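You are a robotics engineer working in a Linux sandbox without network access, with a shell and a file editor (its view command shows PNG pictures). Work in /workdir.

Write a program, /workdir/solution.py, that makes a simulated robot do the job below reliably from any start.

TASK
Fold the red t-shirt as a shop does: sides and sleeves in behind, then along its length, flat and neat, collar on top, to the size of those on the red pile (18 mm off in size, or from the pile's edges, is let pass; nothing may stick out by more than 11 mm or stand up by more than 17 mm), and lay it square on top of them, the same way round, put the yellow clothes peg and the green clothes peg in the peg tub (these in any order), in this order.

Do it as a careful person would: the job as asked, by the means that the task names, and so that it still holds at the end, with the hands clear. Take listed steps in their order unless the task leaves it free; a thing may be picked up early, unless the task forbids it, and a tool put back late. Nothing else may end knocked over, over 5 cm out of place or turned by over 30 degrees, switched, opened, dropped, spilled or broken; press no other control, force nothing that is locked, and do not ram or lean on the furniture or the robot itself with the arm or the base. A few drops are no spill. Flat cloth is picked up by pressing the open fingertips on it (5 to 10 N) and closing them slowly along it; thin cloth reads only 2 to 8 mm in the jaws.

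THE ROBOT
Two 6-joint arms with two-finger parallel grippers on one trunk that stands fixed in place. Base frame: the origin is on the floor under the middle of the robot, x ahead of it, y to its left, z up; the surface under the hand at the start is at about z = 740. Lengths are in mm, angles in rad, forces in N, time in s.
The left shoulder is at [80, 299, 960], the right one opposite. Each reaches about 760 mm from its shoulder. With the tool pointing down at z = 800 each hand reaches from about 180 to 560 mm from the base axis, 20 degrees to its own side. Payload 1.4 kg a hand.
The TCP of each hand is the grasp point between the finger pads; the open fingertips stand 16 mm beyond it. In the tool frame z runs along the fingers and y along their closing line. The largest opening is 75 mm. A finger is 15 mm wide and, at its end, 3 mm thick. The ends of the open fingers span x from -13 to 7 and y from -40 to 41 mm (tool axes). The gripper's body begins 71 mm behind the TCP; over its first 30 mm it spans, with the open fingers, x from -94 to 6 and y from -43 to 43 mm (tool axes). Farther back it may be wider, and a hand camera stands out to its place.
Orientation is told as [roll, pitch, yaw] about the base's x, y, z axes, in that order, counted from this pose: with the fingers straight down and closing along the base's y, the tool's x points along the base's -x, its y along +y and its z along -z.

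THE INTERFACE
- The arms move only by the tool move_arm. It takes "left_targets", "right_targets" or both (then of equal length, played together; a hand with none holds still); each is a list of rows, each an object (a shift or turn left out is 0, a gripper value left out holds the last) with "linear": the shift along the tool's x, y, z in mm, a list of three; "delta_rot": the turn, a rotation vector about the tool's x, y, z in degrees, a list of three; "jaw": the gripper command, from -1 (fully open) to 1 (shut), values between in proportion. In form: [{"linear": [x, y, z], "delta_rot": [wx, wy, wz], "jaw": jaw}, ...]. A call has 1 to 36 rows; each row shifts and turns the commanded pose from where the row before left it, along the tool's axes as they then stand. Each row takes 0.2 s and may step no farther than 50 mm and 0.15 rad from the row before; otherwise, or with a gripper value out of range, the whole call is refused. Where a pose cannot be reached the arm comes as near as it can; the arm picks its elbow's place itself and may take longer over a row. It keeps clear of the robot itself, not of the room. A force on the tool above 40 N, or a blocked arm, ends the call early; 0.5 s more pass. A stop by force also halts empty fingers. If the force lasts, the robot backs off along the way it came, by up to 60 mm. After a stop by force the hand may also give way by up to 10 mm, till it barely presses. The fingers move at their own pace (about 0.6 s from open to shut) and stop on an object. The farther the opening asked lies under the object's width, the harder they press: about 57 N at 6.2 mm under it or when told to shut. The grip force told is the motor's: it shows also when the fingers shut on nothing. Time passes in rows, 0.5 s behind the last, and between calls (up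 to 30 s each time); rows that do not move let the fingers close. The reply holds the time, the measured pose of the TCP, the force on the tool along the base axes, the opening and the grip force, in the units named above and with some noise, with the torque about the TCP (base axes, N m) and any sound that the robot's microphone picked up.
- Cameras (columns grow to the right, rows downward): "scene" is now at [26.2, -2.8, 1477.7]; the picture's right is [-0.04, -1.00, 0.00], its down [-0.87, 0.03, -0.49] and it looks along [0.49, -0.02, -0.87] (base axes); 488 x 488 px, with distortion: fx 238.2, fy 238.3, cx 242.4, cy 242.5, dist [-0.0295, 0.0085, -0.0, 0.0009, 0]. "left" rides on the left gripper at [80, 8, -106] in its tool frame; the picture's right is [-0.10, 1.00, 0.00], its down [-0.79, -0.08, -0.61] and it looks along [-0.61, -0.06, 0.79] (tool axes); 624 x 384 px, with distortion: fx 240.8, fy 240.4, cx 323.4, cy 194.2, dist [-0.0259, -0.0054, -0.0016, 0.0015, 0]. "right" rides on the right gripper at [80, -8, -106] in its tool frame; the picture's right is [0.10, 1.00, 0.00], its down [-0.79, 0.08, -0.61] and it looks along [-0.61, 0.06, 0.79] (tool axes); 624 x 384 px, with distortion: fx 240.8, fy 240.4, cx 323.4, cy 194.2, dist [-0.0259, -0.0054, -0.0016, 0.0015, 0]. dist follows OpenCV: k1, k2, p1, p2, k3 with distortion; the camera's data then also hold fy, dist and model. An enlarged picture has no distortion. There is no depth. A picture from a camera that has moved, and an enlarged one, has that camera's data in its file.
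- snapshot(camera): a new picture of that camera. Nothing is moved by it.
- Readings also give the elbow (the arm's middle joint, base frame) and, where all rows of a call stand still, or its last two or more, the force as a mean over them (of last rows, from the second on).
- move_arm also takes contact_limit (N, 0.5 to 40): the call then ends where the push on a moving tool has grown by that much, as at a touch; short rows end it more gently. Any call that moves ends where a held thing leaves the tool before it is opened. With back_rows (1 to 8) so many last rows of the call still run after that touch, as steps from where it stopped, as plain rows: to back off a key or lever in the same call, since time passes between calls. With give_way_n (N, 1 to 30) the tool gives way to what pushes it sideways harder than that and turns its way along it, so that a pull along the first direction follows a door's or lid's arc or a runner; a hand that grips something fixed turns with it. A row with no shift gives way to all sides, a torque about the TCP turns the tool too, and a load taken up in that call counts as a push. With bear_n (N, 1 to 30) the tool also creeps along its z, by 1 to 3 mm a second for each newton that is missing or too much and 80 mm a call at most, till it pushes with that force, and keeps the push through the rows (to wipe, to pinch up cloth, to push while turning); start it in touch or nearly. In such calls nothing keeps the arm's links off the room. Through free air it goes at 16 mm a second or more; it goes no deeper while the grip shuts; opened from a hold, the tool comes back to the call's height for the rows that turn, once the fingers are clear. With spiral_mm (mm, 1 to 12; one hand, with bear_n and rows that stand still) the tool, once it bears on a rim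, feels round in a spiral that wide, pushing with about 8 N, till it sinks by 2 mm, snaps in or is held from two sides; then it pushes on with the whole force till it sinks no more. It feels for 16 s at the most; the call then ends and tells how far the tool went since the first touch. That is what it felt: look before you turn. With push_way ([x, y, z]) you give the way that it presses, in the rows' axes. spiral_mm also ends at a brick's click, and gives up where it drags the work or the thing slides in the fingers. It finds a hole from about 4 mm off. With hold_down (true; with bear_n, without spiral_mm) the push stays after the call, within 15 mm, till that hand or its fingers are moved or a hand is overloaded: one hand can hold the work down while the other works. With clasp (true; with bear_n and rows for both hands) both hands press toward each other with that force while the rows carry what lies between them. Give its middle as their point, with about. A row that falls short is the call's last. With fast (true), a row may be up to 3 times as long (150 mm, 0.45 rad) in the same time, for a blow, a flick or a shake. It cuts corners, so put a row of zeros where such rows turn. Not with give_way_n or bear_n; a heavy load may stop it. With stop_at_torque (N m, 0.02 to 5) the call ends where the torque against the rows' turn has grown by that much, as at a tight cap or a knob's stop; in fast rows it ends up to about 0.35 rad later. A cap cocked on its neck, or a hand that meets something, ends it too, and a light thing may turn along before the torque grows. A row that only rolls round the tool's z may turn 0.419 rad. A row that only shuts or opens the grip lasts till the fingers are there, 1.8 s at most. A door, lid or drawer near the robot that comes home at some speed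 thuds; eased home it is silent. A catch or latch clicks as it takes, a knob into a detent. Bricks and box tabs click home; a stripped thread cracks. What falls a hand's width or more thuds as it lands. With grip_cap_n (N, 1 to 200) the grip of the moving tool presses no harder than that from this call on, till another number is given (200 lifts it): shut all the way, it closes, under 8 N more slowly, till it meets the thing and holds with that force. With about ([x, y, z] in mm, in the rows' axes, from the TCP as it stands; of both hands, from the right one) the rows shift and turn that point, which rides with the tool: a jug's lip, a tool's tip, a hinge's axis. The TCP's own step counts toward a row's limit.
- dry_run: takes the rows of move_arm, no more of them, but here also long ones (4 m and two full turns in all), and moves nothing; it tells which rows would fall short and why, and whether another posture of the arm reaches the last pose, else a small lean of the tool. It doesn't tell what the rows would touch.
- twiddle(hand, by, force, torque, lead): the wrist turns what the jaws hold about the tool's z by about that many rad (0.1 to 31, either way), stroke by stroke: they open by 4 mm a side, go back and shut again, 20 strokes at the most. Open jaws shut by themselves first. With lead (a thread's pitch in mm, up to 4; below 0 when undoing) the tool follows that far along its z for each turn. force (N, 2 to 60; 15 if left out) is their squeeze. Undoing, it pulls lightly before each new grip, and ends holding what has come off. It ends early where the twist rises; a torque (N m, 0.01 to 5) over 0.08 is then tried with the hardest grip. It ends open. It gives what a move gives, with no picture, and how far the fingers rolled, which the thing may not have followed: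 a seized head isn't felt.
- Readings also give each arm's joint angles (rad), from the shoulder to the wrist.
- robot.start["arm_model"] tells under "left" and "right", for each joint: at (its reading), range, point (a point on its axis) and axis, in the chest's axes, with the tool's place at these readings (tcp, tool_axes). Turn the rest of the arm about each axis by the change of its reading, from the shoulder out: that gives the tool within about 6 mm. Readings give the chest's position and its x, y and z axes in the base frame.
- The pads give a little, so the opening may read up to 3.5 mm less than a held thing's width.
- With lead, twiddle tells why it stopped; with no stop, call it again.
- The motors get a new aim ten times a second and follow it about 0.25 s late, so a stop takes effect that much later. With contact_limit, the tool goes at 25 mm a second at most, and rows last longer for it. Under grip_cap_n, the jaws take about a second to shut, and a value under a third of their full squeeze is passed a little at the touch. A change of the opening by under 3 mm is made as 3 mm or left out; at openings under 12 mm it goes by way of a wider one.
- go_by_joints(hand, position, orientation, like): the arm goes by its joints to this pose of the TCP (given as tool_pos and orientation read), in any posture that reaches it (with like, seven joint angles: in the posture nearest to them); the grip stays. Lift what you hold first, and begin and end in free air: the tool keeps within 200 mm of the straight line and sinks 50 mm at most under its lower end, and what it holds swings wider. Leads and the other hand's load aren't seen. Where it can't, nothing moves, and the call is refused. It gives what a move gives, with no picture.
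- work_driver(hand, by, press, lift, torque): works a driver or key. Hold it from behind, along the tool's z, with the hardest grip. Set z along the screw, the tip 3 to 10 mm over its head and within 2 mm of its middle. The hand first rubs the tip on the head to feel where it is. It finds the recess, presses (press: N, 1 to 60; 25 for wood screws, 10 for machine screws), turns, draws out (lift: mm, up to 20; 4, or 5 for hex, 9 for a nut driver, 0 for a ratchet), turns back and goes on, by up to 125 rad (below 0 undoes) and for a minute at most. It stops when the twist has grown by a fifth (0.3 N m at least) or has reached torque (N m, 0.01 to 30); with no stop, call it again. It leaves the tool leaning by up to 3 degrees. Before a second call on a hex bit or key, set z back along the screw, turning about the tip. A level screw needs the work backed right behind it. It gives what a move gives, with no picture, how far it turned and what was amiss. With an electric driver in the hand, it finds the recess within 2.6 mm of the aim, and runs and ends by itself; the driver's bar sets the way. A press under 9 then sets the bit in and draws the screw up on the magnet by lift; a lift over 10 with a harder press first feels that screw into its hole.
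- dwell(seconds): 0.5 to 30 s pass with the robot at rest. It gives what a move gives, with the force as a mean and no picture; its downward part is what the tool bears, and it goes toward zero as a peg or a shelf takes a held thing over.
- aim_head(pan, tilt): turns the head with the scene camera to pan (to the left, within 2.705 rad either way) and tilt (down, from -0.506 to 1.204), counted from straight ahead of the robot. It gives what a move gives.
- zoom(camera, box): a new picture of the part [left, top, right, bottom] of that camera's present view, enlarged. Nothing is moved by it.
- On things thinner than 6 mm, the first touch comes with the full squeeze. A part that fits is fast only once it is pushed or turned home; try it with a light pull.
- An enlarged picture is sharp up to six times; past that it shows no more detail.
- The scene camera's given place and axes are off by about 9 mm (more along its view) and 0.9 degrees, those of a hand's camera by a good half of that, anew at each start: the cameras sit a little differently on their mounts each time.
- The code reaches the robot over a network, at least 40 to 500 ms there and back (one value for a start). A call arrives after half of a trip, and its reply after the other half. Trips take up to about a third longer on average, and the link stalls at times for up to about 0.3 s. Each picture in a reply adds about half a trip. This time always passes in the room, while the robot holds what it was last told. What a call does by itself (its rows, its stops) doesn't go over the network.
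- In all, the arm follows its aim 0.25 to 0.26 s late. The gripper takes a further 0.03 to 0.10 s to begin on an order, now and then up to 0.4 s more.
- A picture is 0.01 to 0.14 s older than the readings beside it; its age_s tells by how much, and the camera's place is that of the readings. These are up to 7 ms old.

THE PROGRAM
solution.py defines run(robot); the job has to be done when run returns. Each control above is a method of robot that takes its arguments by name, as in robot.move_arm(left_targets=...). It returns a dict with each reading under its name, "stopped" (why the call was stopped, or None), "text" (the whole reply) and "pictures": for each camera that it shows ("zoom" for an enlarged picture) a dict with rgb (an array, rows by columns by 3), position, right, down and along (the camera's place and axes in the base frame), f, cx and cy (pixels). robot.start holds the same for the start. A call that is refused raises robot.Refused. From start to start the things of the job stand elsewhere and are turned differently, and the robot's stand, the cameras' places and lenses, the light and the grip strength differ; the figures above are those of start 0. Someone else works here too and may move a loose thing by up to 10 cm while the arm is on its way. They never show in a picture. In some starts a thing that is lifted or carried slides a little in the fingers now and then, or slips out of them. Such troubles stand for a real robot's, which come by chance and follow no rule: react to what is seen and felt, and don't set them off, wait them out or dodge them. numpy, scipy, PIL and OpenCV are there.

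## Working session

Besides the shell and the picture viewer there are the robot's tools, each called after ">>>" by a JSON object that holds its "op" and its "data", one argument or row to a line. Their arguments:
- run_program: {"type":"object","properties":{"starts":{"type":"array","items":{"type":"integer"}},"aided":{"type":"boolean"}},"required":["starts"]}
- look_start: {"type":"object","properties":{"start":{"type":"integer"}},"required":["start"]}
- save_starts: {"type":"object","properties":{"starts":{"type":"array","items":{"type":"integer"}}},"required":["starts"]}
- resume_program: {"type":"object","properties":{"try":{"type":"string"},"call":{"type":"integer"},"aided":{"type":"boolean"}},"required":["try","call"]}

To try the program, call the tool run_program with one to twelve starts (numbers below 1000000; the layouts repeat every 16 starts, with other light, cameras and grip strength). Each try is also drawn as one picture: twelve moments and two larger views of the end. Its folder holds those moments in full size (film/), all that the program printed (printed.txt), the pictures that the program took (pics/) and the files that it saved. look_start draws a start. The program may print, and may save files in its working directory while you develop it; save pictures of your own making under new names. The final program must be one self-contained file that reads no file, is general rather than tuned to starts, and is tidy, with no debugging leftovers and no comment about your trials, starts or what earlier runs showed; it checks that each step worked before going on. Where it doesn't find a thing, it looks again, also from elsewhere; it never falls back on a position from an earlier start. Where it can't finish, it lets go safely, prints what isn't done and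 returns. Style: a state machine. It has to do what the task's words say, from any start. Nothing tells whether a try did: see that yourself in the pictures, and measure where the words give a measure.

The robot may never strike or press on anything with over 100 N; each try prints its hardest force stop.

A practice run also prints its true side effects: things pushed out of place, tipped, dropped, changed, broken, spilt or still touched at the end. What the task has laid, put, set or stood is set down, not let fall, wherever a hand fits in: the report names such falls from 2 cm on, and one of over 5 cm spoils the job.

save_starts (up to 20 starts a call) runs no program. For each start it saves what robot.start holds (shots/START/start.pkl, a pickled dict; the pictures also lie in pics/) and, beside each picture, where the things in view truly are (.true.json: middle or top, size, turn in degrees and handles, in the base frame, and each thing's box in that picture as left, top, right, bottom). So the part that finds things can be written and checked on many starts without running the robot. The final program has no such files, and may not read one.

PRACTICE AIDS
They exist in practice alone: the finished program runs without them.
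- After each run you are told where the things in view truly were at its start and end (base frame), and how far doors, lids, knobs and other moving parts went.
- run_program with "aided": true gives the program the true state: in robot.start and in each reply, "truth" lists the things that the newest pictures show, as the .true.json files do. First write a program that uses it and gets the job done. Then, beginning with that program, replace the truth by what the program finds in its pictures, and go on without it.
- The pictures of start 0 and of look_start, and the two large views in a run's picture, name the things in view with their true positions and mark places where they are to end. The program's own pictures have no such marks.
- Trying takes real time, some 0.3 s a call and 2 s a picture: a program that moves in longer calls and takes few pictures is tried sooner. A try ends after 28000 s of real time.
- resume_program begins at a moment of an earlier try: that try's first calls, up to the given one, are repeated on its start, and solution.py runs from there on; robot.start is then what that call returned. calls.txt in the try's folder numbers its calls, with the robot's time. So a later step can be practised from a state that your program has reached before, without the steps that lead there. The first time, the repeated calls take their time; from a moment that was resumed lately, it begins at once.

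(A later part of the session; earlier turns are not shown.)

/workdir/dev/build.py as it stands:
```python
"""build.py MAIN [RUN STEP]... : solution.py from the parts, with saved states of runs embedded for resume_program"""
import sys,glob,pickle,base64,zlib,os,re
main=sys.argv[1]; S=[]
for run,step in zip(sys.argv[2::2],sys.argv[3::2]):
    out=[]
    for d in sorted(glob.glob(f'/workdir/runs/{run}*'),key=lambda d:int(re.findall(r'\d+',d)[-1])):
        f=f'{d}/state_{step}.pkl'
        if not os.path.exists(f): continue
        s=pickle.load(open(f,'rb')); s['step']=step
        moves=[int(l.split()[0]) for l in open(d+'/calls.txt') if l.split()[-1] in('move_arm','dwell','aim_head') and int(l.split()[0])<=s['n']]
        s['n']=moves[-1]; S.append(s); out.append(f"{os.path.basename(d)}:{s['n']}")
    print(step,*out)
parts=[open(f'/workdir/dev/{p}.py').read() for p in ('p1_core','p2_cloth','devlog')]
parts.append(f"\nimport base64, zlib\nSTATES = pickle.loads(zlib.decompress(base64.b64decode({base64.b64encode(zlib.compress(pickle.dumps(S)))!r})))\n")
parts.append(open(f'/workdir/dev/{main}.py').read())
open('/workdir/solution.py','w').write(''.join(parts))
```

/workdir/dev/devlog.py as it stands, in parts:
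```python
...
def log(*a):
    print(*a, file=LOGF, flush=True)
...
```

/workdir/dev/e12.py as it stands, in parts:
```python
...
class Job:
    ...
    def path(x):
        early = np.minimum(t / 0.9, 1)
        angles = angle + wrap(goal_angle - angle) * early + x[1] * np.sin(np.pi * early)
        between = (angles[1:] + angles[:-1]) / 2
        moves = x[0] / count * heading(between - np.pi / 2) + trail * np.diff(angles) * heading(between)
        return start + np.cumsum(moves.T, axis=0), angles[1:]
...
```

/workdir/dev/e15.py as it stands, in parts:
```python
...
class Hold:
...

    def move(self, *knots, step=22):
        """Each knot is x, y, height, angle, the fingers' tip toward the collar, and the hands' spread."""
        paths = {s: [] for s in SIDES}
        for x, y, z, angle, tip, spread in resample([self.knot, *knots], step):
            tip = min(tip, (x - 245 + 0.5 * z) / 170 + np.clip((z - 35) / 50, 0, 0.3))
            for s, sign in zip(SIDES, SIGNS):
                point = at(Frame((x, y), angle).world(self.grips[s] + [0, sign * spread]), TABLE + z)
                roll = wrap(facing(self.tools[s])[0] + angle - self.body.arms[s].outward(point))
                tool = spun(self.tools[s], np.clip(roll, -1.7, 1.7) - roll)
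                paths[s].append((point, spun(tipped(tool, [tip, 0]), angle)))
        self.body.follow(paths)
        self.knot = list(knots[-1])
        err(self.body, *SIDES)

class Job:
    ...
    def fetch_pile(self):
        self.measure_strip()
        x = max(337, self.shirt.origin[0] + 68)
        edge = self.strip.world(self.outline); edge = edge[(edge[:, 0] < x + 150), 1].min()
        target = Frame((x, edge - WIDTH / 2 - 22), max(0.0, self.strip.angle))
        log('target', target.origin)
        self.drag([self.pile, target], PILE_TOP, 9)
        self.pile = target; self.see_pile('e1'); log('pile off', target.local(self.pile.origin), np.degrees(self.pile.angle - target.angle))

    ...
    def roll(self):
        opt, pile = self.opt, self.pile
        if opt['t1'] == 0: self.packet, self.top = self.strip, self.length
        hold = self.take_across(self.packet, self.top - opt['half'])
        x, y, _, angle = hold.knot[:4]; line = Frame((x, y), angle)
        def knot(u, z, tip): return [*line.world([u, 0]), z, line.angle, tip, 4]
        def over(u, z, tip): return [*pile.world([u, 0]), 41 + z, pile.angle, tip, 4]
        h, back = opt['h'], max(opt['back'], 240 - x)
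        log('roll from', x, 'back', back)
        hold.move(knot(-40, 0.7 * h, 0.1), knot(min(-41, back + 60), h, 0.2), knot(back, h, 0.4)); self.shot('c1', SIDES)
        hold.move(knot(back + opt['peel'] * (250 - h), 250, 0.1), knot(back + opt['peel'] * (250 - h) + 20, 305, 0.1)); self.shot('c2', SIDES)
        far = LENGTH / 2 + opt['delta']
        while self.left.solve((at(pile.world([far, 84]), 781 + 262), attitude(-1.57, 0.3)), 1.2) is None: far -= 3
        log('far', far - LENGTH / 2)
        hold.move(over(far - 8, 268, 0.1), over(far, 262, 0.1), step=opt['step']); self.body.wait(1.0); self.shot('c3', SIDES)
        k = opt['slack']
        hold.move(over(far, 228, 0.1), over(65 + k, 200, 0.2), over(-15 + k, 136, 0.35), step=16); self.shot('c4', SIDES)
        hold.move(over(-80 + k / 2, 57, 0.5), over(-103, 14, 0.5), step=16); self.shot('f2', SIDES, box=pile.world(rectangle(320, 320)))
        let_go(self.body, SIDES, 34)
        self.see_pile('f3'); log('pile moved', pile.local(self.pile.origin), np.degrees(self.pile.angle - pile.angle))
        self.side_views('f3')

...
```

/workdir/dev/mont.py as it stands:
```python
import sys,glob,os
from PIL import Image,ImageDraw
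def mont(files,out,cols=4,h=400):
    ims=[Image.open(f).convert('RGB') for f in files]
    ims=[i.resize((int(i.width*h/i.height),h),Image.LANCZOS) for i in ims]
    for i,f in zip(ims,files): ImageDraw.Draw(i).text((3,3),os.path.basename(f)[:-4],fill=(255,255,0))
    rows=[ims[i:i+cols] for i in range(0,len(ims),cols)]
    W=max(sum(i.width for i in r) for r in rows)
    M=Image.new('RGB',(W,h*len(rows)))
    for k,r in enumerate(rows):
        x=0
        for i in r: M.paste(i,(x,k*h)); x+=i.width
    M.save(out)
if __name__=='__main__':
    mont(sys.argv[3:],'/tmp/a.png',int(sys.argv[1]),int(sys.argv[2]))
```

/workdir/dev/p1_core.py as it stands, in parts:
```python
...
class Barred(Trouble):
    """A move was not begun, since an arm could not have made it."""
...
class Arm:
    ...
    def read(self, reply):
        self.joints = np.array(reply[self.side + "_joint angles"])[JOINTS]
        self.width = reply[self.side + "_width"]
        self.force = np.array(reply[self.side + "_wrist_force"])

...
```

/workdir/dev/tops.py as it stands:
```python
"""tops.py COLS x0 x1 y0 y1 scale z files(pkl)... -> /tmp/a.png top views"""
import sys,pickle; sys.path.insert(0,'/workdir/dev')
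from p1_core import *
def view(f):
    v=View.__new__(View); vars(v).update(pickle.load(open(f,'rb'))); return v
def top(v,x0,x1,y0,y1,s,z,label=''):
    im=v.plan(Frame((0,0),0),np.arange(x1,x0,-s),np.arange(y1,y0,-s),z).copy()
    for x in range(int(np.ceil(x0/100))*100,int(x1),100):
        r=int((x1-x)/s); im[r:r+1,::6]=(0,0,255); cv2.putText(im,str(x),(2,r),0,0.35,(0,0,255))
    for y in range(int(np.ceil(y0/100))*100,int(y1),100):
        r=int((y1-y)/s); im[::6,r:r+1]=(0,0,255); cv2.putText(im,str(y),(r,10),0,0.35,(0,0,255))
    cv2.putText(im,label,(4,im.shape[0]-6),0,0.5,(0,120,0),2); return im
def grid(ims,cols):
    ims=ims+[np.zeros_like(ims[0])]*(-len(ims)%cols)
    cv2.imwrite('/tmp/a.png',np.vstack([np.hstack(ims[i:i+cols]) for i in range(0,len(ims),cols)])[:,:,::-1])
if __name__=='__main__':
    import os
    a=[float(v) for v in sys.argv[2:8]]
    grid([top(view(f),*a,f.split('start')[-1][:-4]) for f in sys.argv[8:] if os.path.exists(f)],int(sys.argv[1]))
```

```bash
cd /workdir && sed -i 's/x = max(337, self.shirt.origin\[0\] + 68)/x = max(352, self.shirt.origin[0] + 68)/; s/over(-80 + k \/ 2, 57, 0.5), over(-103, 14, 0.5)/over(-80 + k \/ 2, 57, 0.35), over(-103, 14, 0.35)/' dev/e15.py && python3 dev/build.py e15 026 tuck && LIM=14 python3 dev/t_fake.py 0 4 5 12 && grep -v '^  #' /tmp/f/log.txt | grep 'far\|roll from\|target\|trouble\|no view\| at ' | cut -c1-150 | tail -18
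```

```text
tuck 026_start0:116 026_start1:106 026_start2:127 026_start3:111 026_start4:106 026_start5:127 026_start6:106 026_start7:106 026_start8:116 026_start9:116 026_start12:116 026_start15:116
0
   gap 13 left cam plate 4 16 pinch:791 take_up:1021
   gap 13 left cam plate 9 10 glide:331 take_up:1029
   gap 2 right rail plate 9 12 move:932 roll:1215
   gap 7 right rail plate 0 1 grip:354 let_go:800 roll:1216
t 152.09999999999985
4
   gap 1 left rail plate 9 12 move:932 roll:1215
   gap 7 right rail plate 0 1 grip:354 let_go:800 roll:1216
t 154.09999999999977
5
   gap 1 left rail plate 9 12 move:932 roll:1215
   gap 7 right rail plate 0 1 grip:354 let_go:800 roll:1216
t 168.89999999999904
12
   gap 2 right rail plate 9 12 move:932 roll:1215
   gap 7 right rail plate 0 1 grip:354 let_go:800 roll:1216
t 153.89999999999978
right at [ 685.7 -246.5  963. ] err [-0.1  0.   0. ] w 3 tool z [ 70.4   5.9 -70.7]
left at [256.3   3.2 753.3] err [-0.   0.   0.2] w 3 tool z [-40.7 -24.5 -88. ]
right at [697.1 -26.9 753.1] err [-0.1  0.   0. ] w 3 tool z [ 79.    5.9 -61.1]
target [ 352. -343.]
left at [354.8 -13.9 752.3] err [-0.   0.   0.2] w 3 tool z [ 43.7 -32.6 -83.8]
right at [ 343.  -178.   752.2] err [-0.2 -0.1  0.1] w 3 tool z [ 47.7  26.4 -83.8]
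roll from 463.70079957380847 back -200
left at [269.6  -8.1 870.3] err [-0.   0.1  0.1] w 3 tool z [ 35.1 -32.  -88. ]
right at [ 258.  -172.2  869.9] err [-0.2 -0.1 -0.1] w 3 tool z [ 39.2  27.  -88. ]
left at [ 385.3  -15.9 1045.2] err [-0.1  0.1  0.1] w 3 tool z [ 13.6 -36.  -92.3]
right at [ 373.9 -179.9 1044.9] err [-0.1 -0.  -0. ] w 3 tool z [ 11.6  28.8 -95.1]
far 20.0
left at [ 493.7 -260.6 1043.2] err [-0.1  0.2  0.1] w 3 tool z [ 48.4 -79.7 -36.2]
right at [ 493.5 -425.  1042.9] err [-0.1  0.  -0. ] w 3 tool z [ 34.1  23.4 -91. ]
left at [ 336.8 -260.7  917.3] err [-0.1  0.1  0.1] w 3 tool z [ 42.7 -49.7 -75.5]
right at [ 336.4 -424.9  917. ] err [-0.2  0.1 -0. ] w 3 tool z [ 40.8  28.3 -86.8]
left at [ 248.8 -260.8  795.3] err [-0.1  0.1  0.2] w 3 tool z [ 34.5 -34.6 -87.3]
right at [ 248.4 -424.7  795.1] err [-0.2  0.2  0.1] w 3 tool z [ 45.   26.5 -85.3]
```

```bash
cd /workdir && python3 - <<'E'
s=open('/workdir/dev/e15.py').read()
s=s.replace('''    def move(self, *knots, step=22):
''','''    def move(self, *knots, step=22):
        for ease in (0, 0.15, 0.3):
            try: return self.attempt(knots, step, ease)
            except Barred as e: log('barred', ease, e)
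        raise Barred('hold')

    def attempt(self, knots, step, ease):
''')
s=s.replace("np.clip((z - 35) / 50, 0, 0.3))","np.clip((z - 35) / 80, 0, 0.2) - ease)")
open('/workdir/dev/e15.py','w').write(s)
E
python3 dev/build.py e15 026 tuck && LIM=10 python3 dev/t_fake.py 4 12
```

```text
tuck 026_start0:116 026_start1:106 026_start2:127 026_start3:111 026_start4:106 026_start5:127 026_start6:106 026_start7:106 026_start8:116 026_start9:116 026_start12:116 026_start15:116
4
   gap 1 left rail plate 9 12 attempt:938 move:924 roll:1221
   gap 7 right rail plate 0 1 grip:354 let_go:800 roll:1222
t 154.09999999999977
12
   gap 2 right rail plate 9 12 attempt:938 move:924 roll:1221
   gap 7 right rail plate 0 1 grip:354 let_go:800 roll:1222
t 153.89999999999978
```

>>> {"op": "resume_program", "data": {
  "try": "026_start4",
  "call": 106,
  "aided": true
}}

```text
start 4: the program ran to its end; ended at 238 s after 81 calls; force stops 0; side effects: ts pile was pushed out of place; picture: runs/027_start4/film.png
truly, at the start (base frame, mm): red t-shirt middle [494.0, -295.0, 742.0], its own corners (two of the hem, then the upper outer ends) [[234.0, -113.0, 742.0], [234.0, -477.0, 743.0], [621.0, -569.0, 743.0], [621.0, -21.0, 743.0]], the middle of its top edge [718.0, -295.0, 742.0], 100% lying open; yellow clothes peg middle [322.0, 144.0, 748.0], turned -77.0 degrees; tub top [485.0, 90.0, 744.0], turned -90.0 degrees; green clothes peg middle [310.0, 54.0, 748.0], turned -146.0 degrees; peg tub middle [485.0, 90.0, 760.0], turned -90.0 degrees
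truly, at the end (base frame, mm): red t-shirt middle [334.0, -371.0, 795.0], its own corners (two of the hem, then the upper outer ends) [[415.0, -328.0, 797.0], [424.0, -490.0, 778.0], [410.0, -387.0, 787.0], [379.0, -367.0, 786.0]], the middle of its top edge [464.0, -378.0, 783.0], 31% lying open; yellow clothes peg middle [322.0, 144.0, 748.0], turned -77.0 degrees; tub top [485.0, 90.0, 744.0], turned -90.0 degrees; green clothes peg middle [310.0, 54.0, 748.0], turned -146.0 degrees; folded red t-shirt middle [342.0, -402.0, 750.0], turned -94.0 degrees; folded red t-shirt middle [346.0, -369.0, 771.0], turned -94.0 degrees; peg tub middle [485.0, 90.0, 760.0], turned -90.0 degrees
t 238.0
```

```bash
ls /workdir/runs | tail -3
```

```text
026_start8
026_start9
027_start4
```

```bash
cd /workdir && cat > dev/m2.py <<'E'
"""m2.py COLS files... -> /tmp/a.png, tiles of equal size (hand pictures cropped to their middle)"""
import sys,os,cv2,numpy as np
cols=int(sys.argv[1]); S=int(os.environ.get('S',min(460,1900//cols))); ims=[]
for f in sys.argv[2:]:
    im=cv2.imread(f) if os.path.exists(f) else np.zeros((9,9,3),np.uint8)
    h,w=im.shape[:2]
    if w>h*1.3: im=im[:300,w//2-190:w//2+190]
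    im=cv2.resize(im,(S,int(S*0.9)),interpolation=cv2.INTER_AREA if im.shape[1]>S else cv2.INTER_CUBIC); cv2.putText(im,f.split('start')[-1][:-4],(3,12),0,0.45,(0,255,255),1); ims.append(im)
ims+=[np.zeros_like(ims[0])]*(-len(ims)%cols)
cv2.imwrite('/tmp/a.png',np.vstack([np.hstack(ims[i:i+cols]) for i in range(0,len(ims),cols)]))
E
grep -v '^  #' runs/027_start4/log.txt | cut -c1-220; ls -l --time-style=full-iso runs/027_start4/*.jpg | awk '{print $7,$9}' | sort | sed -n '1p;$p'; python3 dev/m2.py 5 runs/027_start4/{e1,b3,c1left,c1right,c2,c2left,c2right,c3,c3left,c3right,c4left,c4right,f3,f3left,f3right}.jpg
```

```text
{'t1': 100, 'h': 130, 'back': -200, 'peel': 0.8, 'delta': 40, 'slack': 0, 'step': 22, 'half': 252, 'pitch': 0.6}
===== fetch_pile 107
r0 truth top 767.0 neck [690.0, -119.0, 742.0] own [[213, -85, 742], [216, -164, 742], [604, -81, 741], [603, -163, 753]]
widths [207.7 210.2] edges [-110.4   97.1] [ 104.3 -104.3] length 488.4406921022806 hem [ 210.  -139.7] hem slope 0.6605248744343871 angle 0.5816922113908798
target [ 352.  -372.5]
pressed [-4.5  8.  -3.5] [-1.2  3.2 10.1]
drag miss [-8.6  6.4] [-0.6 -4.   7.2]
e1 truth top 767.0 neck [690.0, -119.0, 742.0] own [[213, -85, 742], [216, -164, 742], [604, -81, 741], [603, -163, 753]]
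piles [([346.0, -369.0, 771.0], -94.0), ([342.0, -402.0, 750.0], -94.0)]
pile off [-15.1  -2.2] -6.005092193615526
===== tuck 121
pinch left [309.2 -58.8 746.6] [-89.4  17.2]
pinch right [ 310.8 -219.   746.6] [-269.5   17.2]
closed left [0.5 3.9 1.8] 6.5 [-2.1  2.2 10.2]
closed right [-0.1  1.5  0.8] 7.4 [-1.4 -0.2 10.2]
grip widths [6.5, 7.0]
left at [323.5 -57.9 757.8] err [ 4.4 -3.5  5.6] w 6.5 tool z [ 45.4 -30.8 -83.6]
right at [ 323.6 -221.   754.4] err [2.7 2.1 2.2] w 7.0 tool z [ 44.7  30.9 -84. ]
b3 truth top 778.0 neck [664.0, -110.0, 742.0] own [[369, -84, 746], [379, -167, 742], [577, -76, 741], [579, -158, 753]]
packet b3 [ 284.7 -141.8] 2.4 widths [208.8 212.9] fold slope 2.7 size [390.3 220.9] top 387 top_z 778.0
===== roll 137
pinch left [415.9 -53.3 746.6] [-87.5  17.2]
pinch right [ 422.8 -216.2  746.6] [-267.6   17.2]
closed left [-1.6  3.4 -0.1] 6.7 [-0.1  1.1 10.5]
closed right [-2.3  0.9 -0.4] 4.1 [-0.2 -1.8  9.9]
grip widths [6.5, 4.0]
roll from 419.34084385217426 back -179.34084385217426
left at [232.1 -56.9 867.8] err [-4.4 -0.4 -2.3] w 6.5 tool z [ 36.6 -28.3 -88.7]
right at [ 240.8 -226.6  867.3] err [-2.9  1.4 -2.8] w 4.0 tool z [ 34.1  31.5 -88.6]
c1 truth top 889.0 neck [404.0, -125.0, 742.0] own [[303, -84, 764], [320, -173, 751], [324, -107, 741], [324, -169, 758]]
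left at [ 354.8  -53.  1043.6] err [ 2.3 -1.3 -1.4] w 6.5 tool z [ 16.6 -35.8 -91.9]
right at [ 360.7 -221.9 1043.5] err [ 1.   1.1 -1.5] w 4.0 tool z [ 10.3  29.9 -94.9]
c2 truth top 1069.0 neck [386.0, -127.0, 817.0] own [[355, -87, 845], [362, -218, 831], [350, -128, 869], [364, -148, 887]]
far 40.0
left at [ 500.4 -306.3 1022.2] err [ -6.   -1.6 -20.7] w 6.5 tool z [ 45.8 -86.3 -21.2]
right at [ 489.2 -468.  1034.5] err [-0.9  7.4 -8.5] w 4.0 tool z [ 35.5  21.9 -90.9]
c3 truth top 1056.0 neck [495.0, -369.0, 814.0] own [[495, -346, 836], [497, -471, 822], [491, -380, 855], [499, -386, 880]]
left at [ 329.5 -289.8  914. ] err [-0.7 -1.9 -3. ] w 6.3 tool z [ 40.6 -57.2 -71.3]
right at [ 309.7 -453.8  912.6] err [-4.1  4.8 -4.5] w 4.0 tool z [ 42.7  24.8 -87. ]
c4 truth top 936.0 neck [475.0, -361.0, 773.0] own [[415, -329, 796], [443, -477, 779], [412, -378, 787], [378, -366, 786]]
left at [ 248.9 -283.1  800.6] err [ 6.3 -3.4  5.4] w 6.3 tool z [ 31.1 -43.7 -84.4]
right at [ 226.9 -445.3  795.7] err [0.7 5.  0.6] w 4.0 tool z [ 41.8  25.4 -87.2]
f2 truth top 823.0 neck [463.0, -378.0, 784.0] own [[414, -328, 797], [423, -490, 778], [409, -387, 788], [378, -367, 786]]
f3 truth top 818.0 neck [464.0, -378.0, 783.0] own [[415, -328, 797], [424, -490, 778], [410, -387, 787], [379, -367, 786]]
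piles [([346.0, -369.0, 771.0], -94.0), ([342.0, -402.0, 750.0], -94.0)]
pile moved [0. 0.] 0.0
===== end 187
16:24:10.860399004 runs/027_start4/r0.jpg
16:32:21.517747919 runs/027_start4/f3right.jpg
```

View /tmp/a.png

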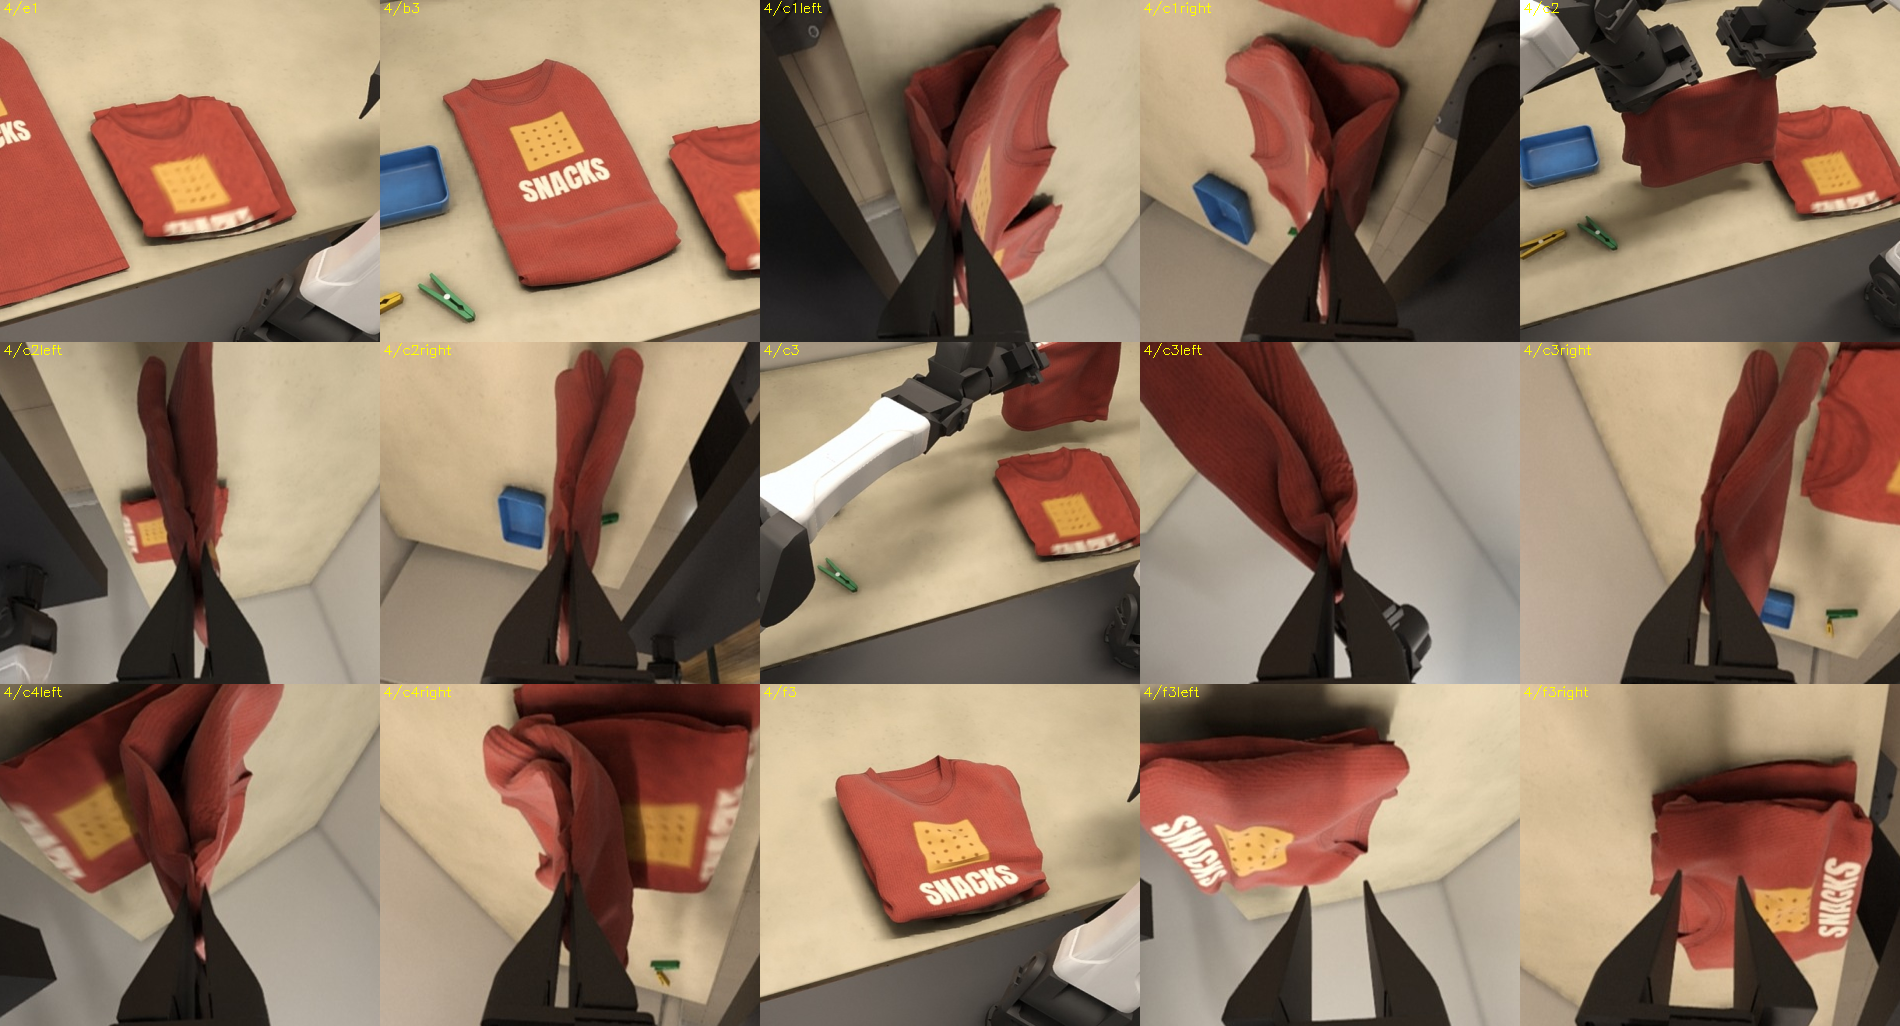

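```bash
cd /workdir && python3 dev/tops.py 2 190 520 -540 -210 0.55 790 runs/027_start4/{e1,f3}.pkl && cp /tmp/a.png /tmp/b.png && python3 dev/mont.py 2 420 runs/027_start4/f3{left,right}.jpg && python3 - <<'E'
from PIL import Image
a=Image.open('/tmp/b.png'); b=Image.open('/tmp/a.png'); M=Image.new('RGB',(max(a.width,b.width),a.height+b.height)); M.paste(a,(0,0)); M.paste(b,(0,a.height)); M.save('/tmp/a.png')
E
```

```text
(no output)
```

View /tmp/a.png

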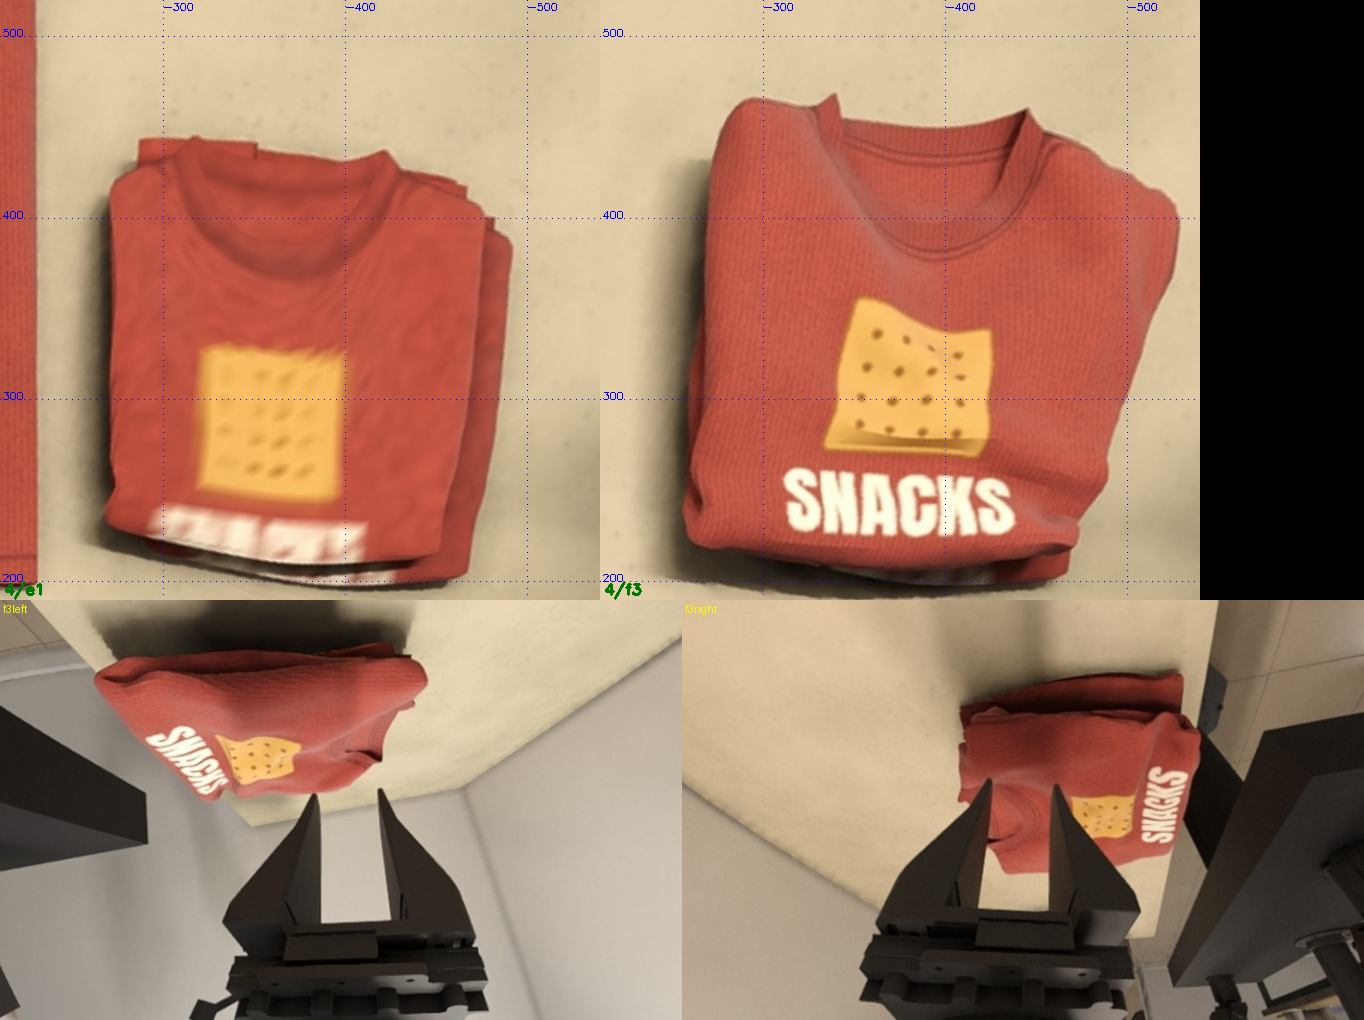

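```bash
cd /workdir && for s in 0 1 2 3 4 5 6 7 8 9 12 15; do echo -n "$s: "; sed -n '/===== tuck/,/===== fetch/p' runs/026_start$s/log.txt | grep 'closed\|=====' | awk '/=====/{printf "| ";next}{gsub(/\[ +/,"[");printf "%s%s ", substr($2,1,1), $6}'; grep -h '^widths' runs/026_start$s/log.txt | cut -c1-24; done; for s in runs/025_start*; do echo -n "$s: "; sed -n '/===== tuck/,/===== roll/p' $s/log.txt | grep 'closed' | awk '{gsub(/\[ +/,"[");printf "%s%s ", substr($2,1,1), $6}'; echo; done; python3 dev/tops.py 6 180 740 -290 20 1.0 745 runs/026_start{0,1,2,3,4,5,6,7,8,9,12,15}/r0.pkl
```

```text
0: | l6.6 r7.4 | l9.1 r9.4 | widths [212.8 216.8] edg
1: | l8.6 r] | l6.8 r8.6 | widths [204.  209.2] edg
2: | l7.1 r4.0 | l6.8 r7.8 | widths [213.8 222.7] edg
3: | l6.7 r] | l10.7 r11.1 | widths [212.  213.4] edg
4: | l6.3 r8.6 | l6.8 r5.9 | widths [207.7 210.2] edg
5: | l6.6 r5.6 | l5.8 r6.6 widths [220.  193.7] edg
6: | l7.3 r] | l9.4 r8.2 | widths [204.3 218.6] edg
7: | l6.7 r5.5 | l6.7 r4.4 widths [207.2 208.2] edg
8: | l6.5 r7.8 | l7.1 r7.8 widths [210.5 221.4] edg
9: | l7.8 r5.6 | l] r8.3 | widths [205.7 205.7] edg
12: | l6.5 r5.7 | l6.8 r8.3 | widths [208.7 206.2] edg
15: | l6.4 r6.0 | l6.7 r8.5 | widths [210.4 209.3] edg
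runs/025_start0: l] r5.1 r] 
runs/025_start1: l6.5 r7.5 
runs/025_start12: l6.8 r4.7 r6.5 
runs/025_start15: l6.7 r4.8 r7.6 
runs/025_start2: l6.5 r4.7 r6.8 
runs/025_start3: l6.7 r4.4 r6.7 
runs/025_start4: l8.3 r6.8 
runs/025_start5: l8.3 r5.4 r7.5 
runs/025_start6: l8.2 r4.4 r8.3 
runs/025_start7: l8.9 r4.8 r7.8 
runs/025_start8: l6.5 r8.0 
runs/025_start9: l8.5 r5.3 r8.0 
```

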